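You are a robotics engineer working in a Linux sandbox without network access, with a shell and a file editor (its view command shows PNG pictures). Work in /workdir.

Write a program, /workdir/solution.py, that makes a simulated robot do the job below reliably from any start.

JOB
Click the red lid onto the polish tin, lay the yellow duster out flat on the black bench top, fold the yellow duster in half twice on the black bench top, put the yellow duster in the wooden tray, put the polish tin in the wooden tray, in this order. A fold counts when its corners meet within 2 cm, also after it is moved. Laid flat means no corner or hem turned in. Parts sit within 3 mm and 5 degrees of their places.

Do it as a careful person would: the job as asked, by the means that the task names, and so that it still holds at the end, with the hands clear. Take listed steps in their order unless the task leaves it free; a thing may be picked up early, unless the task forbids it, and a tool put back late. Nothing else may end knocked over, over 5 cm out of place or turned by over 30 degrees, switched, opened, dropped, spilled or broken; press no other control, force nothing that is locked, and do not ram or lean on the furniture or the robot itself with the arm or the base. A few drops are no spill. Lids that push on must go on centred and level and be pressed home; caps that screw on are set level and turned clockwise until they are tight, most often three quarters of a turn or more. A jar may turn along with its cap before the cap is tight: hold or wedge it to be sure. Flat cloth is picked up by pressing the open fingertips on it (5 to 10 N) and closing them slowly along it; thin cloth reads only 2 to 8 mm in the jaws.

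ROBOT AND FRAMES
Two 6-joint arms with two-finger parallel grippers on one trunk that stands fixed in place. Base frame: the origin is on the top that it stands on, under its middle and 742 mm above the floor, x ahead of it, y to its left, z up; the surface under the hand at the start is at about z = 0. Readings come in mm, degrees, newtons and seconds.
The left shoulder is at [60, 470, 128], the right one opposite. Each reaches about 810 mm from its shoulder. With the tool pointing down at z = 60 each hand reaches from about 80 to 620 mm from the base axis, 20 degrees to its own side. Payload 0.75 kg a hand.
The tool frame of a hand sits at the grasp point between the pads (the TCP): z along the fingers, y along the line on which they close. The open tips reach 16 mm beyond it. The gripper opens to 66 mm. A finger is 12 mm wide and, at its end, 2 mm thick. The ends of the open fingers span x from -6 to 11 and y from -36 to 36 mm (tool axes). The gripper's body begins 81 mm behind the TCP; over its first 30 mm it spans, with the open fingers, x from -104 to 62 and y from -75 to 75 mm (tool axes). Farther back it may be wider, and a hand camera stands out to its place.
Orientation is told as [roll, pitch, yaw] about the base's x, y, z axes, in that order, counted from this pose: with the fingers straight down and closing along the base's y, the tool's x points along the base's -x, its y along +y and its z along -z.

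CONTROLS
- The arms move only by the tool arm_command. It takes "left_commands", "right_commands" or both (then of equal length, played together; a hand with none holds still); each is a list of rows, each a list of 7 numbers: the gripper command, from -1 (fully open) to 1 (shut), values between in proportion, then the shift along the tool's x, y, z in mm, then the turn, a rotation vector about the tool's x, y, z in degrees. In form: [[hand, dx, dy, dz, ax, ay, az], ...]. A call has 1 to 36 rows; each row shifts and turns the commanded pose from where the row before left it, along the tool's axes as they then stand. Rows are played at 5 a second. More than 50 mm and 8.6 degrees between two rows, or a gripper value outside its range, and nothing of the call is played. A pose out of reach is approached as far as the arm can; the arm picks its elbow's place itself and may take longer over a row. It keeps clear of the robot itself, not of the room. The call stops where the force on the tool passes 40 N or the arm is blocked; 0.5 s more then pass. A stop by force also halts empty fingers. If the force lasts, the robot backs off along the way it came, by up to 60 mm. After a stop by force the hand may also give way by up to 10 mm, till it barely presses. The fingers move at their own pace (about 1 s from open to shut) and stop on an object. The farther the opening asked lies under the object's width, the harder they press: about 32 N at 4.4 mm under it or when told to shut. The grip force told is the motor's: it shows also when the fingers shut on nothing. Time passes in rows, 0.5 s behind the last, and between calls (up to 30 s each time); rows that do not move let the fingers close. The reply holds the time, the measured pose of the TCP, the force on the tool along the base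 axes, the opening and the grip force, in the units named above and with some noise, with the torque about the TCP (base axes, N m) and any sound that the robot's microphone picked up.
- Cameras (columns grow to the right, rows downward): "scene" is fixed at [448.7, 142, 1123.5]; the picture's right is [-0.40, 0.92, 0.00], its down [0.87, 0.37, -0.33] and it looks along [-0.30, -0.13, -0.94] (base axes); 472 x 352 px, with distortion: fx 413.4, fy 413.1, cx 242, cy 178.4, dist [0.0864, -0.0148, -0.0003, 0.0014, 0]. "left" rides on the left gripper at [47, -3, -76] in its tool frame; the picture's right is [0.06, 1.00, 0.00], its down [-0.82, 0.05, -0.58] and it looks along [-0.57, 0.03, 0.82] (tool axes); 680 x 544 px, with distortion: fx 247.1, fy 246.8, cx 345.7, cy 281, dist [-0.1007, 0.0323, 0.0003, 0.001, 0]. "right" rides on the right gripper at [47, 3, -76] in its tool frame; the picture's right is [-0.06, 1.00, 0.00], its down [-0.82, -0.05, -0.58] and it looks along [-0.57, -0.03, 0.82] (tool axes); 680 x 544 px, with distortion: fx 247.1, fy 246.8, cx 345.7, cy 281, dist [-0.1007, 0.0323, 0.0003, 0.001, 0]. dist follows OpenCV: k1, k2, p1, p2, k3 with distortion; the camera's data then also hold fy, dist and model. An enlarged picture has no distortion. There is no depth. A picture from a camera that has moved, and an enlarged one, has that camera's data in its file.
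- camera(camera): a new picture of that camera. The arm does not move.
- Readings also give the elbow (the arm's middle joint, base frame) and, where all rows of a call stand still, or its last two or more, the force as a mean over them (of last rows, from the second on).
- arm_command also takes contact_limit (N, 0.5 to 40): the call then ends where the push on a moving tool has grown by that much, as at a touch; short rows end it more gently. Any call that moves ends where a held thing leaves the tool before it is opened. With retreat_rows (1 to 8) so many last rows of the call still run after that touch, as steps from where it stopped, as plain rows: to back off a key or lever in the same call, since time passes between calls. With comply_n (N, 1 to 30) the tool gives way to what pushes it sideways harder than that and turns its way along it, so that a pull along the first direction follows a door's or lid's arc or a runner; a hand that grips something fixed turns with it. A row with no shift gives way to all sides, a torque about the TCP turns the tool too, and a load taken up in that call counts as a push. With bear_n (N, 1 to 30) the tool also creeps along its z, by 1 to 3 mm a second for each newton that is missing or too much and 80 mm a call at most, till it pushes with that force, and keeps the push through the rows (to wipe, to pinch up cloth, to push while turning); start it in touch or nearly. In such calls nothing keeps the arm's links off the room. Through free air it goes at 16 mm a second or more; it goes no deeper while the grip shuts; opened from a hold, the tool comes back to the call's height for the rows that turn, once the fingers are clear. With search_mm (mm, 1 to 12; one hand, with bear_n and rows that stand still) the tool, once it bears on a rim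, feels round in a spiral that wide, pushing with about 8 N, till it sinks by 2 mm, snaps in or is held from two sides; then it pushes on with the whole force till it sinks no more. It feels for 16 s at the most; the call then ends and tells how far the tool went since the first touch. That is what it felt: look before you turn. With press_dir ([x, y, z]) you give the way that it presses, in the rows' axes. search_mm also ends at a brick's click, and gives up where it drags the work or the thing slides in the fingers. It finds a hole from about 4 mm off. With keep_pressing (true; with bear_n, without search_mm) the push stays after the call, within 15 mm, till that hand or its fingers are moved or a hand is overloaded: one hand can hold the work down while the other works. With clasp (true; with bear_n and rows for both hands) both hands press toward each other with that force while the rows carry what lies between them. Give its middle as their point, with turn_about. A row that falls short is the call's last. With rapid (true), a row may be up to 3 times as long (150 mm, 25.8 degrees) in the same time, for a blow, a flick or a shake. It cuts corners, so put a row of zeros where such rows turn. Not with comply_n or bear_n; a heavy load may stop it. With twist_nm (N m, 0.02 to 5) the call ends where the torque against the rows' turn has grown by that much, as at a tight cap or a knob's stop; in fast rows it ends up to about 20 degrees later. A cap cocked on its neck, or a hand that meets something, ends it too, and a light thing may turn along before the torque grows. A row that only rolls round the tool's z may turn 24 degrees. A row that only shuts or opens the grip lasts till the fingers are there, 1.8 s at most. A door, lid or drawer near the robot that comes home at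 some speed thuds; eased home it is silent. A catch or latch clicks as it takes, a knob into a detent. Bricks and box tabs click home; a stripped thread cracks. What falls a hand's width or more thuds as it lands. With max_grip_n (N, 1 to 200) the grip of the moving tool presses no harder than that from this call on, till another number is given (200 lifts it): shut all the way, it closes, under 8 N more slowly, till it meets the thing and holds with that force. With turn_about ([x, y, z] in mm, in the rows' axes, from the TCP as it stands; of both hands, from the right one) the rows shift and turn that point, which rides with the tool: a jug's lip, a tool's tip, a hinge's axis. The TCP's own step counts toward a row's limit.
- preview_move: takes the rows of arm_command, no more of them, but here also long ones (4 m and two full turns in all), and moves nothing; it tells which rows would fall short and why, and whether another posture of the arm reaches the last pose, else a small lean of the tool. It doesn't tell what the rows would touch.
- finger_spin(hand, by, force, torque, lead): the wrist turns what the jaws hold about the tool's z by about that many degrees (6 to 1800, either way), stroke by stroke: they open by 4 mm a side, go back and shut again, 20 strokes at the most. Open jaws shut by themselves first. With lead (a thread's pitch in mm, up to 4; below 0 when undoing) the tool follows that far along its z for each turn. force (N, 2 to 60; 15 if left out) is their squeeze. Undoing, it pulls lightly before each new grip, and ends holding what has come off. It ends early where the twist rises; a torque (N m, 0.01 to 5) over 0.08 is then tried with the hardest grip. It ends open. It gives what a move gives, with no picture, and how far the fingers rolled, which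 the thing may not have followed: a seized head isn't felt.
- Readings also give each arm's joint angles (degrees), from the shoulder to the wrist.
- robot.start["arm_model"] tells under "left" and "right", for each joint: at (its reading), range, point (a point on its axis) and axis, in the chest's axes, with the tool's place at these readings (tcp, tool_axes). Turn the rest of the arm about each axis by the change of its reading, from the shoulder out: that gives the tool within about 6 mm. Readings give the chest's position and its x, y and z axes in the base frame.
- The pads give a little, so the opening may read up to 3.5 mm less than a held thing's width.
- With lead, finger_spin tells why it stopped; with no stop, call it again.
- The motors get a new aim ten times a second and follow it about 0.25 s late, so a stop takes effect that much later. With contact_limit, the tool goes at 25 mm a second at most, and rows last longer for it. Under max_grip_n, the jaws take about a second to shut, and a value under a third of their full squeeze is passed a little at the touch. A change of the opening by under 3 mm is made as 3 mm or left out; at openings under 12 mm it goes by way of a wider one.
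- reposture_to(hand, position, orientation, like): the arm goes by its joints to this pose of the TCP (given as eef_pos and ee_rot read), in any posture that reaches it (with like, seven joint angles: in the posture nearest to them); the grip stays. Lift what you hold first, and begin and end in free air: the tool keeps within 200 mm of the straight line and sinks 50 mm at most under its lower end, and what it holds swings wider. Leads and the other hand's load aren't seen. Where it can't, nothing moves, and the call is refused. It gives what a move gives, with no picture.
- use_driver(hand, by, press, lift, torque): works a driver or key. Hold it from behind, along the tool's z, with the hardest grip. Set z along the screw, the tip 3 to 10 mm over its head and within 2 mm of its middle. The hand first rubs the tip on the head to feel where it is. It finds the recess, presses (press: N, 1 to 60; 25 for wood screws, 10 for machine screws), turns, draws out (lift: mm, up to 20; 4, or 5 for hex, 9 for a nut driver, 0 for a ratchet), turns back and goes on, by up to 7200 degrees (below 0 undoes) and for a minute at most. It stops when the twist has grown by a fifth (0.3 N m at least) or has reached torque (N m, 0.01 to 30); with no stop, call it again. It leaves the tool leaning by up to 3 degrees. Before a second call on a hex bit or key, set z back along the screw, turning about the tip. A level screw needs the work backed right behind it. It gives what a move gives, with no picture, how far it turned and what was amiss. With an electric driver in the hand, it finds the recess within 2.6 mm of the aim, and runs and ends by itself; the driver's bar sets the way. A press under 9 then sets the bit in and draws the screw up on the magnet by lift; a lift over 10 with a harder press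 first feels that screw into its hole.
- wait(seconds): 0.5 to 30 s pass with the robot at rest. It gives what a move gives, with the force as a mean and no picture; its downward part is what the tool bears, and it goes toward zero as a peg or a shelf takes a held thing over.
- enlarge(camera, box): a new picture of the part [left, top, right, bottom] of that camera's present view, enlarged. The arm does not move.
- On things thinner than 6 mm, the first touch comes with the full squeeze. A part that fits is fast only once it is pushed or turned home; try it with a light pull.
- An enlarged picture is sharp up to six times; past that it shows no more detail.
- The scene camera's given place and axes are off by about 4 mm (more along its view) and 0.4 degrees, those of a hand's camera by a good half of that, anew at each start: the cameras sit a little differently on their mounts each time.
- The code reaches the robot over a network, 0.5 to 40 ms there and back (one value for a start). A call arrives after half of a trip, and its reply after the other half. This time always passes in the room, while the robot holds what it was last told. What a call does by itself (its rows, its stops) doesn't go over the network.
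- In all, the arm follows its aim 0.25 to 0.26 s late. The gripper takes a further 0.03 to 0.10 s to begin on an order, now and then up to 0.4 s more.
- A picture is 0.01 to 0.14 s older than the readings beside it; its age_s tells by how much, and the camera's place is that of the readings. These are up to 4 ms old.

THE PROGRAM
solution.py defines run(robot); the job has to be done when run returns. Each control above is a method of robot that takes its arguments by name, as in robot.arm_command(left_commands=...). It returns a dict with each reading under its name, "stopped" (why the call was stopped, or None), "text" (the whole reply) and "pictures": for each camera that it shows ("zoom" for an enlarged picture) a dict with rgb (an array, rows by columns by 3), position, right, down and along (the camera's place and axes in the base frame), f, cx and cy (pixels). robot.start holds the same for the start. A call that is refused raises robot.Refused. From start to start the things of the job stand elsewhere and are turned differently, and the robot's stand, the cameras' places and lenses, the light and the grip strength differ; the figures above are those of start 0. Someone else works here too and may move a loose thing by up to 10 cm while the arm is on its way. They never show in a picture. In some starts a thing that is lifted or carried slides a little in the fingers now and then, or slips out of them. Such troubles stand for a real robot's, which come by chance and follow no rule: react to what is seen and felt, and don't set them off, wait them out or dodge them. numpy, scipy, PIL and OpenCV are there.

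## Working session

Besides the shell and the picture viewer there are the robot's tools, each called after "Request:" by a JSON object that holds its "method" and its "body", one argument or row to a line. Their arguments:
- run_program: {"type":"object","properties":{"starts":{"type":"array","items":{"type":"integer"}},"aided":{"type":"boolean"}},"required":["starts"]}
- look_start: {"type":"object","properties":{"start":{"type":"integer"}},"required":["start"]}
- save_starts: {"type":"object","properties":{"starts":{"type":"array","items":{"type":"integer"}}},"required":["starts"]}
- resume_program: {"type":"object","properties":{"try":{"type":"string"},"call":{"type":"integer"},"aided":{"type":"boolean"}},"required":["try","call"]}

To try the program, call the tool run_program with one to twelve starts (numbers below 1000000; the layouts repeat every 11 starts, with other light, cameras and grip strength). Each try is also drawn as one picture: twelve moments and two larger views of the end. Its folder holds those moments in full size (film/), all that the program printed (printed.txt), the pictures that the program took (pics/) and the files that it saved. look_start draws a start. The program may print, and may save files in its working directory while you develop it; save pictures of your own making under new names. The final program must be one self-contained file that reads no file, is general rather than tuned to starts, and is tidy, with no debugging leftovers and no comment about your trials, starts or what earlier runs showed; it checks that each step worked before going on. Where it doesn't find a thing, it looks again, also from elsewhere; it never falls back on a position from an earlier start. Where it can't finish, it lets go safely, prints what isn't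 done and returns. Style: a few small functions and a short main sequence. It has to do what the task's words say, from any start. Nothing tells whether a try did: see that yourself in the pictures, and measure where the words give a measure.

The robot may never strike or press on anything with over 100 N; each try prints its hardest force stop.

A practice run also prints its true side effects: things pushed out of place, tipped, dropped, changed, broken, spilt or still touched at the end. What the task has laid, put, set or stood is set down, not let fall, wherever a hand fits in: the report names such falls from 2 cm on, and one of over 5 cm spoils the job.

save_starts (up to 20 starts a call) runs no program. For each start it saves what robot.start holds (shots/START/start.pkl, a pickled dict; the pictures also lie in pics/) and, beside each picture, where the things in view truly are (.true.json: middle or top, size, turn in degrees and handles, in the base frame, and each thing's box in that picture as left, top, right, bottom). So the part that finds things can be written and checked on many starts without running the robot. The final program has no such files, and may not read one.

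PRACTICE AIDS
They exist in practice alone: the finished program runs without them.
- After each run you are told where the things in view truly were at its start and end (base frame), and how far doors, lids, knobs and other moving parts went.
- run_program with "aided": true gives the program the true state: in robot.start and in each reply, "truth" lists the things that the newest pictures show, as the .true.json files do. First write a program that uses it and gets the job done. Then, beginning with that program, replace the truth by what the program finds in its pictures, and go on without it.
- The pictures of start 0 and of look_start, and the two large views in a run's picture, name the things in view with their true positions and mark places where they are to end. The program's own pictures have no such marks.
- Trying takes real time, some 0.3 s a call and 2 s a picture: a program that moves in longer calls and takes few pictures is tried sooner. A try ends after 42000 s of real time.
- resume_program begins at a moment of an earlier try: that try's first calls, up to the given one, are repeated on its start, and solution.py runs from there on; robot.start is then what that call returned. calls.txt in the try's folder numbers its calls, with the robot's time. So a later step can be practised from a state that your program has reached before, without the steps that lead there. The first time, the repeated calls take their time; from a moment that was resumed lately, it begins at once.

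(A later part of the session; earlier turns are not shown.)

```bash
cd /workdir && cat dev/devlib.py dev/e8.py dev/seq.py dev/fake.py dev/mont.py
```

```text
import pickle, time, os, json
np.set_printoptions(precision=1, suppress=True, linewidth=200)
T0 = time.time()
def log(*a):
    with open('log.txt', 'a') as f: print(*a, file=f)
def truth(rig, name):
    return [x for x in rig.reading['truth'] if x['name'] == name and ('centre' in x or 'bench' in name)][0]
def corners(rig): return np.array(truth(rig, 'yellow duster')['own_corners'])
def show(rig, tag, hands=HANDS):
    for h in hands:
        p, R = rig.pose(h)
        log(f"{tag} t={rig.reading['time_s']} real={time.time()-T0:.0f} {h} p={p} z={np.round(R[:,2],2).tolist()} F={rig.reading[h+'_ft_force']} w={rig.width(h)} q={rig.joints(h)} {rig.reading['stopped'] or ''}")
def dust(rig, tag=''):
    d = truth(rig, 'yellow duster'); log('   duster', tag, np.int32(d['own_corners']).tolist(), 'open', d['lies_open'], 'top', d['top_z'])
KEEP = {}
def keep(name, pic):
    KEEP[name] = pic; pickle.dump(pic, open(f'k_{name}.pkl', 'wb')); cv2.imwrite(f'k_{name}.png', pic['rgb'][..., ::-1]); return pic
def start_no(): return int(os.getcwd().split('start')[-1].split('_')[0])
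def do_cal(rig, near):
    pics, shared = calibrate(rig, near); pickle.dump((pics, rig.calibration.values), open('cal.pkl', 'wb')); log('cal', shared, rig.calibration.arm, rig.calibration.mount['scene'])
def load_cal(rig, run):
    rig.calibration = Calibration(pickle.load(open(f'/workdir/runs/{run}/cal.pkl', 'rb'))[1])
def cal_or_load(rig, near):
    import glob
    f = sorted(glob.glob(f'/workdir/runs/*_start{start_no()}/cal.pkl'))
    f = [x for x in f if int(x.split('/')[3][:3]) >= 7]
    if f: rig.calibration = Calibration(pickle.load(open(f[-1], 'rb'))[1]); rig.swing({hand: parked(hand) for hand in HANDS})
    else: do_cal(rig, near)
def look(rig, z=3.0):
    rig.count += 1; points = survey(rig, z); keep(f'{rig.count}lie', rig.last); rig.look('scene'); dust(rig, f'LIE {rig.count} t={rig.reading["time_s"]} area={area(points)/900:.0f}')
    pickle.dump((points, corners(rig)), open(f't_{rig.count}lie.pkl', 'wb')); return points
def kite(rig, near, points, far_from):
    s = side(near); tip = points[norm(points - far_from).argmax()]; close = points[norm(points - tip) < 45]
    inward = unit(at(close.mean(0) - tip, 0)); spot = at(tip + 19*inward, 0); log('KITE tip', tip)
    opts = sorted([o for c in (45, -45) for o in pinch_poses(near, spot, bearing(inward) + c)], key=lambda o: o[0])
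    if opts and pinch(rig, {near: opts[0][2]}, points):
        trail(rig, near, vec(135, -10*s), vec(335, 375*s), 425); return vec(335, 375*s, 0)
    let_go(rig, [near])
def run(robot):
    rig = Rig(robot); rig.count = 0; park(rig)
    tray = search(rig, find_tray, 'tray'); near = rig.near = 'right' if tray[0][1] > 0 else 'left'; s = side(near)
    cal_or_load(rig, near)
    try:
        close_tin(rig, near); log('closed', rig.reading['time_s']); move_tin(rig, near, vec(300, 550*s, 0), 14)
    except Trouble as t: log('TROUBLE', t)
    for i in range(3):
        points = look(rig, 20)
        if area(points) > 0 and 60 < points[:, 0].mean() < 400: break
        fetch(rig, near, points)
    last, apex = vec(240, 10*s, 0), None; mode = 'kite'
    for it in range(6):
        if it: points = look(rig)
        C = corners(rig)
        if truth(rig, 'yellow duster')['lies_open'] > 0.97: log('FLAT'); break
        if mode == 'kite':
            apex = kite(rig, near, points, last); mode = 'side' if apex is not None else 'kite'; continue
        plan = None; E = straight_edges(points); log('edges', [(np.int32(a[:2]).tolist(), np.int32(b[:2]).tolist(), int(norm(a - b)), int(d)) for a, b, d in E])
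        free = [k for k in range(4) if C[k][2] < 8 and depth(points, C[k]) < 10]
        pairs = [(C[k], C[(k + 1) % 4]) for k in free if (k + 1) % 4 in free and norm(C[k] - C[(k + 1) % 4]) > 265]
        for a, b in sorted(pairs, key=lambda p: -(p[0] + p[1])[0]):
            a, b = [at(points[norm(points - c).argmin()], 0) for c in (a, b)]
            plan = plan or plan_sheet(near, points, (a, b), span=SIDE - 2*INSET)
        log('true pairs', len(pairs), plan is not None)
        for a, b, d in E:
            if plan is None and mode == 'side' and min(norm(a - apex), norm(b - apex)) < 60 and norm(a - b) > 240: plan = plan_sheet(near, points, (a, b), high=apex)
        for a, b, d in E:
            if plan is None and (a + b)[0] > 330 and norm(a - b) > 200: plan = plan_sheet(near, points, (a, b))
        if plan is None:
            apex = kite(rig, near, points, vec(100, -100*s, 0)); mode = 'side' if apex is not None else 'kite'; continue
        if lay_sheet(rig, plan, points): mode = 'free'
    look(rig)
import sys,glob,pickle,re
sys.path.insert(0,'dev'); from mont import mont
exec(''.join(open(f).read() for f in sorted(glob.glob('src/[a-e]_*.py'))))
def top(pic,C=None,half=250,mid=(240,-150),step=2.0,label=''):
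    s=1
    if C is not None and C[:,1].mean()>20: s=-1
    M=Map((mid[0],mid[1]*s),half,step); im=M.draw(pic,pic['rgb'],z=3)[0][...,::-1].copy()
    if C is not None:
        for c in C:
            p=on_level(pic,project(pic,c),3)[0]; cv2.circle(im,tuple(np.int32(M.cell(p))),4,(0,255,0) if c[2]<6 else (255,0,0),1)
    im=im.transpose(1,0,2)[::-1,::-1].copy()   # x up, y left
    cv2.putText(im,label,(3,14),0,0.45,(255,255,255),1); return im
if __name__=='__main__':
    run=sys.argv[1]; ims=[]; lo,hi=int(sys.argv[2]),int(sys.argv[3])
    for n in sys.argv[4:]:
        for k in range(lo,hi+1):
            try: pic=pickle.load(open(f'runs/{run}_start{n}/k_{k}lie.pkl','rb')); pts,C=pickle.load(open(f'runs/{run}_start{n}/t_{k}lie.pkl','rb')); ims.append(top(pic,C,label=f'{n}:{k} {area(pts)/992:.0f}%'))
            except FileNotFoundError: ims.append(np.zeros((250,250,3),np.uint8))
    mont(ims,'v/a.png',hi-lo+1,250)
"""dry run: an ideal arm without physics, to catch coding errors and poses out of reach"""
import pickle, sys, os, runpy, numpy as np, json
os.makedirs('/tmp/dry_start%s'%sys.argv[1],exist_ok=True); os.chdir('/tmp/dry_start%s'%sys.argv[1]); open('log.txt','w')
S=runpy.run_path('/workdir/solution.py'); G=S['run'].__globals__; globals().update({k:v for k,v in G.items() if not k.startswith('__')})
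class Fake:
    class Refused(Exception): pass
    def __init__(s,n):
        s.start=pickle.load(open(f'/workdir/shots/{n}/start.pkl','rb')); s.start['truth']=json.load(open(f'/workdir/shots/{n}/pics/000_scene.true.json'))['things']
        s.r=dict(s.start); s.r.update(text='heard: snap',stopped=None); s.P={h:(vec(*s.r[h+'_eef_pos']),Rotation.from_euler('xyz',s.r[h+'_ee_rot'],degrees=True).as_matrix()@FINGERS_DOWN) for h in HANDS}; s.q={h:inverse(h,*s.P[h]) for h in HANDS}; s.n=0
    def arm_command(s,rapid=False,**k):
        s.n+=1
        for h in HANDS:
            rows=k.get(h+'_commands')
            if not rows: continue
            assert len(rows)<=36; p,R=s.P[h]
            for r in rows:
                assert norm(vec(*r[1:4]))<=(150 if rapid else 50) and norm(vec(*r[4:]))<=(25.8 if rapid else 8.6),r
                p=p+R@r[1:4]; R=R@turn(r[4:]); q=inverse(h,p,R,s.q[h][3])
                if p[0]>0 and np.any(q<vec(-174,-104,16,-174,-104,-174)) or np.any(q>vec(172,70,174,172,125,172)) or np.abs(q-s.q[h]).max()>35: print('call',s.n,'t',round(s.r['time_s'],1),h,'LIMIT',p,q)
                s.q[h]=q
            s.P[h]=p,R; n=len(rows); m=-1 if h=='left' else 1
            s.r.update({h+'_eef_pos':p.tolist(),h+'_ee_rot':Rotation.from_matrix(R@FINGERS_DOWN).as_euler('xyz',degrees=True).tolist(),h+'_joint angles':[m*q[0],q[1],0,q[2],m*q[3],q[4],m*q[5]],h+'_gripper_width':max(3,33*(1-rows[-1][0]))})
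        s.r['time_s']+=n*0.2+0.5; return dict(s.r)
    def camera(s,camera): return dict(s.r)
    def wait(s,seconds): s.r['time_s']+=seconds; return dict(s.r)
    def enlarge(s,camera,box): return {'pictures':{'zoom':s.start['pictures'][camera]}}
G['fit_calibration']=lambda *a:(Calibration(),{c:999 for c in ('left','right','scene')})
G['still_there']=lambda *a:True
f=Fake(int(sys.argv[1])); S['run'](f); print('time',f.r['time_s'],'calls',f.n)
import sys, cv2, numpy as np
def mont(files, out, cols=3, w=600, label=True):
    ims=[]
    for f in files:
        im=cv2.imread(f) if isinstance(f,str) else f
        s=w/im.shape[1]; im=cv2.resize(im,None,fx=s,fy=s,interpolation=cv2.INTER_CUBIC if s>1 else cv2.INTER_AREA)[:, :w]
        if im.shape[1]<w: im=cv2.copyMakeBorder(im,0,0,0,w-im.shape[1],0)
        if label and isinstance(f,str): cv2.putText(im,f.split('/')[-1][:-4],(4,16),0,0.5,(0,255,0),1)
        ims.append(im)
    rows=[]
    for a in range(0,len(ims),cols):
        r=ims[a:a+cols]; h=max(i.shape[0] for i in r)
        r=[cv2.copyMakeBorder(i,0,h-i.shape[0],0,0,0) for i in r]
        r+= [np.zeros((h,w,3),np.uint8)]*(cols-len(r))
        rows.append(np.hstack(r))
    cv2.imwrite(out,np.vstack(rows))
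if __name__=='__main__':
    mont(sys.argv[4:],sys.argv[1],int(sys.argv[2]),int(sys.argv[3]))
```

```bash
cd /workdir && python3 dev/seq.py 011 1 8 0 1 2 3 4 5 && cp v/a.png v/b.png && python3 dev/seq.py 011 1 8 6 7 8 9 10 16; ls runs/ | tail -15; ls runs/011_start1 | head -80
```

```text
010_start1
010_start10
010_start16
011_start0
011_start1
011_start10
011_start12
011_start2
011_start3
011_start4
011_start5
011_start6
011_start7
011_start8
011_start9
calls.txt
film
film.png
k_1lie.pkl
k_1lie.png
k_1preright.pkl
k_1preright.png
k_2lie.pkl
k_2lie.png
k_2preright.pkl
k_2preright.png
k_3hang.pkl
k_3hang.png
k_3lie.pkl
k_3lie.png
k_3preleft.pkl
k_3preleft.png
k_3preright.pkl
k_3preright.png
k_4hang.pkl
k_4hang.png
k_4lie.pkl
k_4lie.png
k_4preleft.pkl
k_4preleft.png
k_4preright.pkl
k_4preright.png
k_5hang.pkl
k_5hang.png
k_5lie.pkl
k_5lie.png
k_5preleft.pkl
k_5preleft.png
k_5preright.pkl
k_5preright.png
k_6hang.pkl
k_6hang.png
k_6lie.pkl
k_6lie.png
k_6preleft.pkl
k_6preleft.png
k_6preright.pkl
k_6preright.png
k_7hang.pkl
k_7hang.png
k_7lie.pkl
k_7lie.png
k_7preleft.pkl
k_7preleft.png
k_7preright.pkl
k_7preright.png
k_8lie.pkl
k_8lie.png
k_tinview.pkl
k_tinview.png
log.txt
pics
printed.txt
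solution.py
t_1lie.pkl
t_2lie.pkl
t_3lie.pkl
t_4lie.pkl
t_5lie.pkl
t_6lie.pkl
t_7lie.pkl
t_8lie.pkl
```

View /workdir/v/b.png

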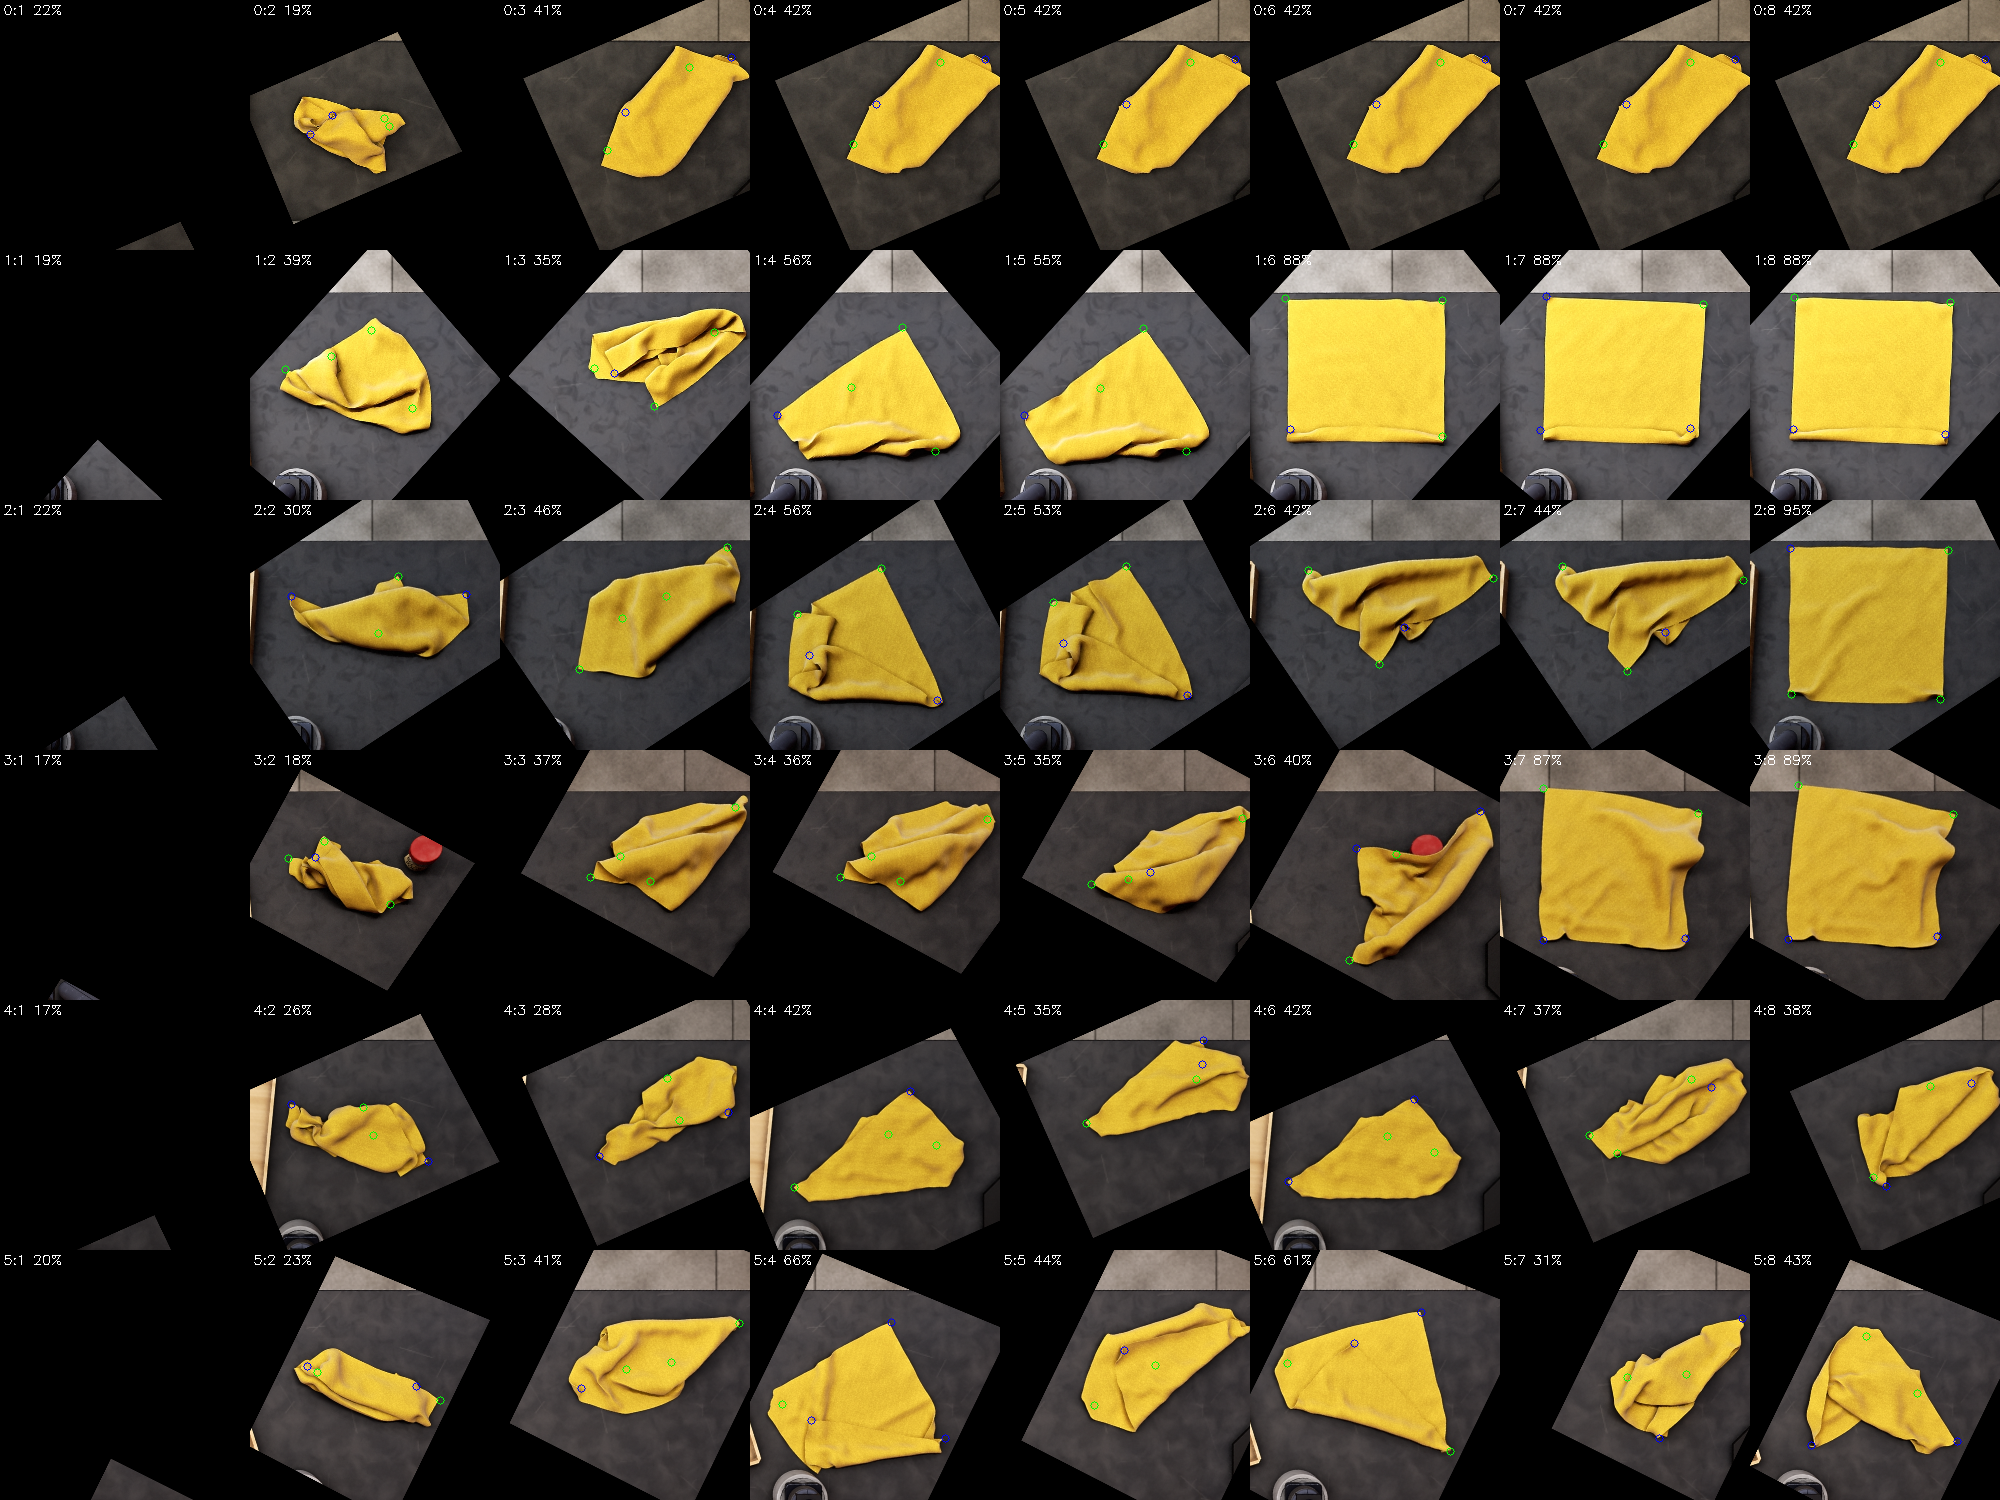

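View /workdir/v/a.png

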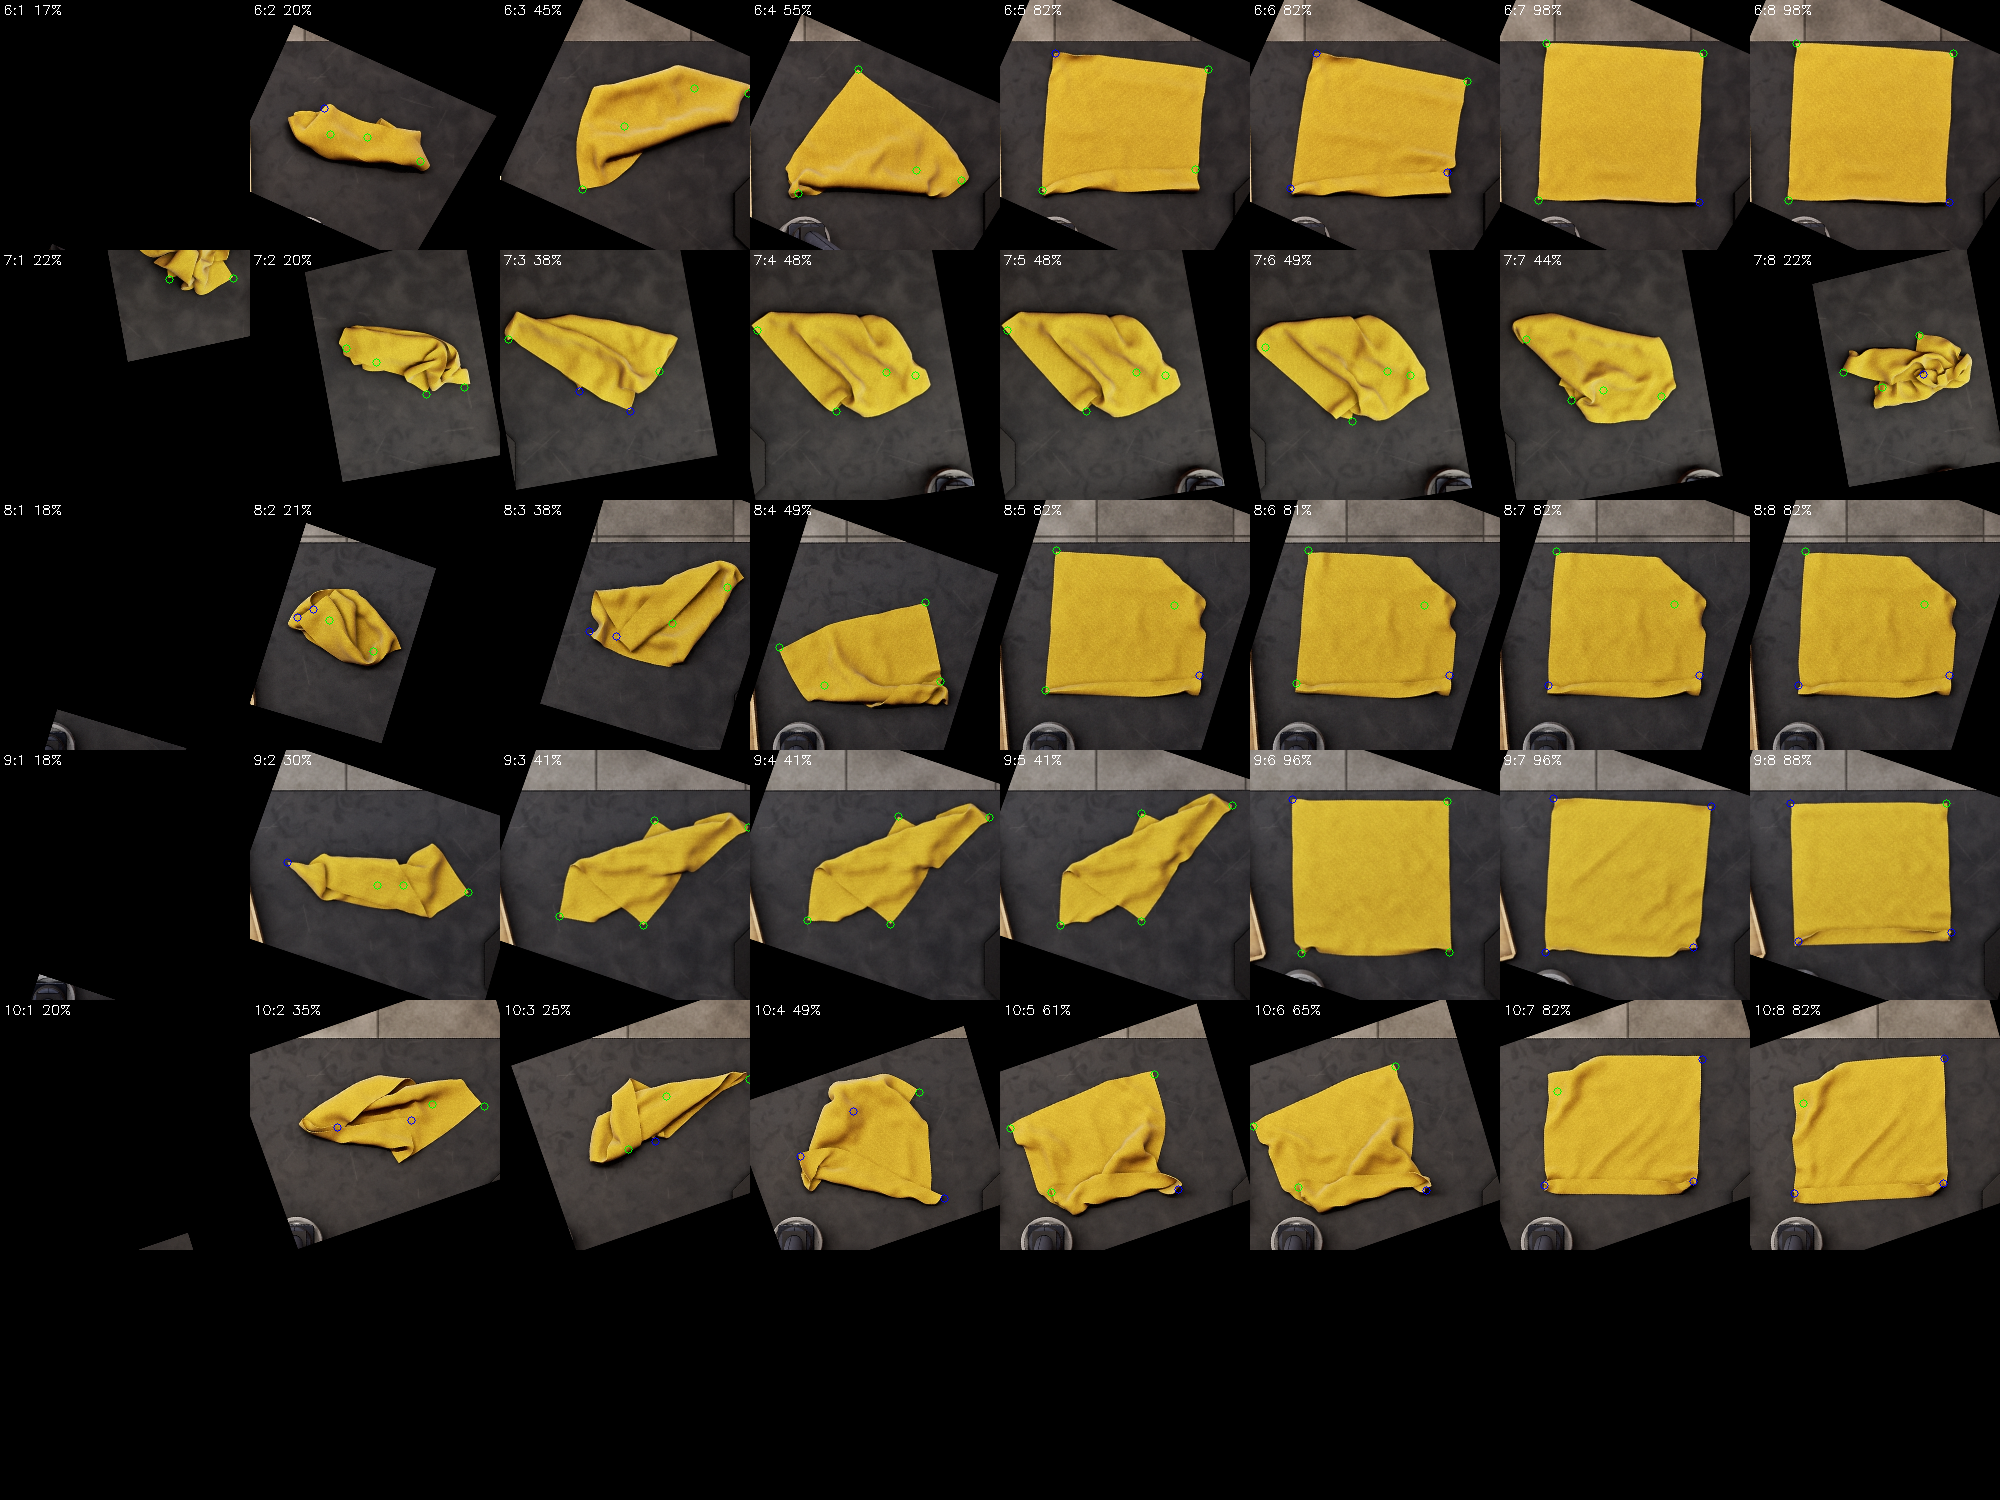

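```bash
cd /workdir && for n in 6 9; do echo == $n; grep -A40 "LIE 5" runs/011_start$n/log.txt | grep -v "edges\|wrong" | cut -c1-230 | head -64; done
```

```text
== 6
   duster LIE 5 t=233.0 area=91 [[108, 16, 4], [375, -7, 20], [351, -318, 1], [151, -291, 3]] open 0.83 top 20.0
plan {'left': array([124.6,   1.7,   0. ]), 'right': array([ 161.5, -280.7,    0. ])} length 284.827074736193 drop 0.0 ['left', 'right']
true pairs 1 True
   pinched left [-0.5 -2.9  2.9] 0.0 [0.6, -0.4, 9.6] None 243.4
   pinched right [-1.4 -1.7  1.5] 6.1 [-1.3, 1.6, 9.0] None 250.3
   lifted [0.0, 2.1]
hang t=251.4 real=1267 left p=[123.5   6.8  22.2] z=[-0.0, 0.03, -1.0] F=[-0.4, 1.7, -4.0] w=0.0 q=[-81.7  30.4  86.3  -1.3  64.7   0.4] 
hang t=251.4 real=1267 right p=[ 158.3 -285.6   31.3] z=[-0.01, -0.01, -1.0] F=[-0.9, 0.0, -3.5] w=2.1 q=[ 60.1 -13.5 145.6   3.3  49.2 -34.4] 
   duster hang [[119, 20, 4], [377, -28, 19], [328, -337, 1], [157, -291, 15]] open 0.81 top 27.0
   duster LIE 6 t=258.3 area=90 [[112, 19, 6], [376, -28, 19], [328, -336, 1], [144, -292, 9]] open 0.84 top 19.0
true pairs 0 False
plan {'left': array([364.6, -42.5,   0. ]), 'right': array([ 317.1, -316.9,    0. ])} length 278.44618087452005 drop 0.0 ['left', 'right']
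   pinched left [-0.7 -4.5  5.8] 1.8 [2.1, -3.4, 6.8] None 268.8
   pinched right [-0.9  3.   0.9] 2.5 [1.5, 1.3, 6.4] None 271.2
   lifted [1.8, 2.5]
hang t=276.7 real=1378 left p=[465.4  10.6 328.2] z=[0.45, -0.52, -0.73] F=[5.6, -8.5, 5.4] w=1.8 q=[-48.   28.7  39.6  -1.6  68.3  41.8] 
hang t=276.7 real=1378 right p=[ 470.3 -277.7  334.2] z=[0.09, 0.04, -1.0] F=[-11.5, -4.4, -10.8] w=2.5 q=[ 23.6  25.   32.7   3.5 117.  -63.3] 
   duster hang [[472, 5, 16], [469, 22, 316], [473, -292, 318], [478, -306, 43]] open 0.09 top 332.0
laid t=282.8 real=1428 left p=[104.7  -1.1  21.2] z=[0.01, -0.0, -1.0] F=[1.1, -4.4, 4.2] w=1.8 q=[-84.3  30.2  86.7  -0.8  62.5   5.2] 
laid t=282.8 real=1428 right p=[ 101.6 -279.8   19.5] z=[0.01, -0.01, -1.0] F=[0.5, 1.1, 4.1] w=2.4 q=[ 76.4 -14.6 149.7   2.7  45.7  -9.9] 
   duster LIE 7 t=290.5 area=108 [[403, 7, 1], [90, 22, 1], [82, -293, 16], [383, -308, 1]] open 0.99 top 16.0
FLAT
   duster LIE 8 t=290.5 area=107 [[403, 7, 1], [90, 22, 1], [82, -293, 16], [383, -308, 1]] open 0.99 top 16.0
== 9
   duster LIE 5 t=200.5 area=45 [[378, -365, 1], [362, -183, 4], [139, -20, 1], [147, -183, 1]] open 0.44 top 25.0
plan {'left': array([ 168.4, -181.9,    0. ]), 'right': array([ 374.6, -343.4,    0. ])} length 261.98283167968987 drop 0.0 ['left', 'right']
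true pairs 2 True
   pinched left [-1.7 -3.7  8.5] 2.1 [-0.8, 11.2, 8.0] None 211.8
   pinched right [2.2 2.  1.7] 2.1 [-0.1, -0.5, 7.4] None 214.1
   lifted [2.1, 2.1]
hang t=220.6 real=1032 left p=[466.2   5.9 322. ] z=[0.44, -0.52, -0.73] F=[2.7, -2.8, 3.4] w=1.8 q=[-47.7  29.9  39.   -2.9  68.4  41.4] 
hang t=220.6 real=1032 right p=[ 468.7 -277.   335.9] z=[0.12, 0.05, -0.99] F=[3.1, 0.2, 0.9] w=2.1 q=[ 24.2  21.6  38.4   2.1 113.3 -64.7] 
   duster hang [[464, -302, 318], [483, -301, 35], [500, 2, 19], [475, -4, 289]] open 0.09 top 334.0
laid t=226.7 real=1083 left p=[106.1  -4.7  24.7] z=[0.0, 0.0, -1.0] F=[1.3, -4.1, 8.3] w=1.8 q=[-83.9  31.   84.5  -1.2  64.7   5.5] 
laid t=226.7 real=1083 right p=[ 103.  -276.8   18.8] z=[-0.0, -0.01, -1.0] F=[1.8, 1.8, 2.8] w=2.1 q=[ 76.5 -13.6 148.9   2.3  45.8 -12.2] 
   duster LIE 6 t=234.9 area=106 [[84, -300, 1], [387, -296, 2], [391, 15, 6], [82, -3, 1]] open 0.97 top 16.0
plan {'left': array([375.4,  -1.7,   0. ]), 'right': array([ 372.1, -281.1,    0. ])} length 279.4001155259474 drop 0.0 ['left', 'right']
true pairs 4 True
   pinched left [-4.7 -1.5  4.4] 3.3 [-4.9, 6.9, 8.0] None 247.9
   pinched right [0.7 1.  1.7] 2.1 [1.2, 1.9, 8.5] None 250.6
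   lifted [3.0, 1.8]
hang t=255.7 real=1228 left p=[464.6   6.  326.6] z=[0.45, -0.51, -0.73] F=[-7.9, 6.9, -5.7] w=3.0 q=[-48.1  30.3  37.3  -2.   69.9  41.2] 
hang t=255.7 real=1228 right p=[ 466.1 -275.5  332.2] z=[0.11, 0.06, -0.99] F=[-6.4, -0.9, -4.4] w=1.8 q=[ 24.2  20.8  40.6   2.9 112.3 -64.9] 
   duster hang [[475, -305, 32], [482, -281, 309], [469, 20, 318], [471, 8, 32]] open 0.08 top 327.0
laid t=262.0 real=1266 left p=[108.4  -5.   19.9] z=[0.01, -0.0, -1.0] F=[3.1, -7.0, 4.7] w=3.0 q=[-83.8  31.4  84.9  -0.8  63.7   5.6] 
laid t=262.0 real=1266 right p=[ 102.  -276.5   20.6] z=[0.0, -0.0, -1.0] F=[0.5, -0.5, 2.6] w=1.8 q=[ 77.  -14.2 148.9   2.1  46.  -12.1] 
   duster LIE 7 t=270.2 area=105 [[376, -322, 9], [99, -282, 32], [86, 9, 13], [392, -8, 11]] open 0.96 top 32.0
true pairs 0 False
plan {'left': array([374.9, -24.6,   0. ]), 'right': array([ 362.6, -306.7,    0. ])} length 282.37975100316 drop 0.0 ['left', 'right']
   pinched left [-2.4 -5.2  6.4] 4.5 [-5.2, 7.5, 6.6] None 278.7
   pinched right [1.1 1.1 1.4] 2.7 [0.4, 0.8, 9.6] None 285.4
   lifted [2.1, 2.7]
hang t=291.0 real=1417 left p=[468.   10.7 317.9] z=[0.45, -0.51, -0.74] F=[8.5, -10.5, 5.5] w=1.8 q=[-47.5  29.2  40.7  -2.   68.   41.9] 
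hang t=291.0 real=1417 right p=[ 468.6 -282.4  333.9] z=[0.09, 0.05, -0.99] F=[-10.6, -3.3, -7.2] w=2.7 q=[ 23.3  22.7  37.    2.8 115.4 -65.1] 
   duster hang [[470, -298, 316], [442, -309, 46], [476, -17, -1], [472, 11, 310]] open 0.08 top 321.0
laid t=297.3 real=1463 left p=[103.7  -0.5  27.2] z=[0.01, -0.01, -1.0] F=[0.3, 3.4, 9.1] w=2.1 q=[-84.1  29.7  86.3  -1.2  63.6   5.5] 
```

```bash
cd /workdir && cat runs/011_start6/calls.txt | tail -70 | cut -c1-200; cat shots/0/pics/000_scene.true.json | python3 -c "
import json,sys
for t in json.load(sys.stdin)['things']: print(json.dumps(t)[:900])"
```

```text
166 198.6 s camera
167 198.6 s camera
168 200.0 s arm_command
169 200.9 s arm_command
170 201.7 s arm_command
171 202.4 s arm_command
172 203.3 s arm_command
173 209.3 s arm_command
174 210.1 s arm_command
175 212.0 s arm_command
176 213.3 s arm_command
177 218.6 s arm_command
178 218.6 s camera
179 224.2 s arm_command
180 224.9 s arm_command
181 227.0 s arm_command
182 228.6 s arm_command
183 229.5 s arm_command
184 233.0 s arm_command
185 233.0 s camera
186 233.0 s enlarge
187 233.0 s camera
188 236.0 s arm_command
189 237.1 s arm_command
190 237.1 s camera
191 237.1 s camera
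192 238.5 s arm_command
193 239.2 s arm_command
194 239.9 s arm_command
195 240.6 s arm_command
196 241.3 s arm_command
197 243.4 s arm_command
198 244.4 s arm_command
199 250.3 s arm_command
200 251.4 s arm_command
201 251.4 s camera
202 252.7 s arm_command
203 254.0 s arm_command
204 254.9 s arm_command
205 258.3 s arm_command
206 258.3 s camera
207 258.3 s enlarge
208 258.3 s camera
209 261.4 s arm_command
210 262.8 s arm_command
211 262.8 s camera
212 262.8 s camera
213 264.2 s arm_command
214 265.0 s arm_command
215 265.7 s arm_command
216 266.4 s arm_command
217 267.3 s arm_command
218 268.8 s arm_command
219 269.7 s arm_command
220 271.2 s arm_command
221 272.4 s arm_command
222 276.7 s arm_command
223 276.7 s camera
224 282.1 s arm_command
225 282.8 s arm_command
226 284.9 s arm_command
227 286.2 s arm_command
228 287.1 s arm_command
229 290.5 s arm_command
230 290.5 s camera
231 290.5 s enlarge
232 290.5 s camera
233 290.5 s camera
234 290.6 s enlarge
235 290.6 s camera
{"name": "polish tin", "centre": [277.0, -281.0, 18.0], "size": [54.0, 54.0, 36.0], "yaw": 155.0, "tilt": 0, "foot_top_z": [0.0, 36.0], "box": [114, 187, 137, 209]}
{"name": "polish tin lid", "centre": [351.0, -390.0, 7.0], "size": [57.0, 57.0, 13.0], "yaw": 147.0, "tilt": 0, "foot_top_z": [0.0, 13.0], "box": [66, 197, 90, 218]}
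{"name": "yellow duster", "centre": [-152.0, -170.0, 23.0], "corners": [[-210.0, -278.0, 16.0], [-102.0, -223.0, 1.0], [-106.0, -56.0, 2.0], [-205.0, -87.0, 12.0]], "top_z": 84.0, "own_corners": [[-109.0, -198.0, 1.0], [-106.0, -56.0, 2.0], [-104.0, -203.0, 45.0], [-201.0, -278.0, 1.0]], "lies_open": 0.23, "box": [201, 59, 259, 117]}
{"name": "black bench top", "top": [90.0, -100.0, 0.0], "size": [1280.0, 620.0], "yaw": 90.0}
{"name": "wooden tray", "top": [218.0, 224.0, 6.0], "size": [226.0, 306.0], "yaw": 96.0}
{"name": "wooden tray", "centre": [218.0, 224.0, 14.0], "size": [240.0, 320.0, 28.0], "yaw": 96.0, "tilt": 0, "foot_top_z": [0.0, 28.0], "box": [244, 184, 364, 329]}
```

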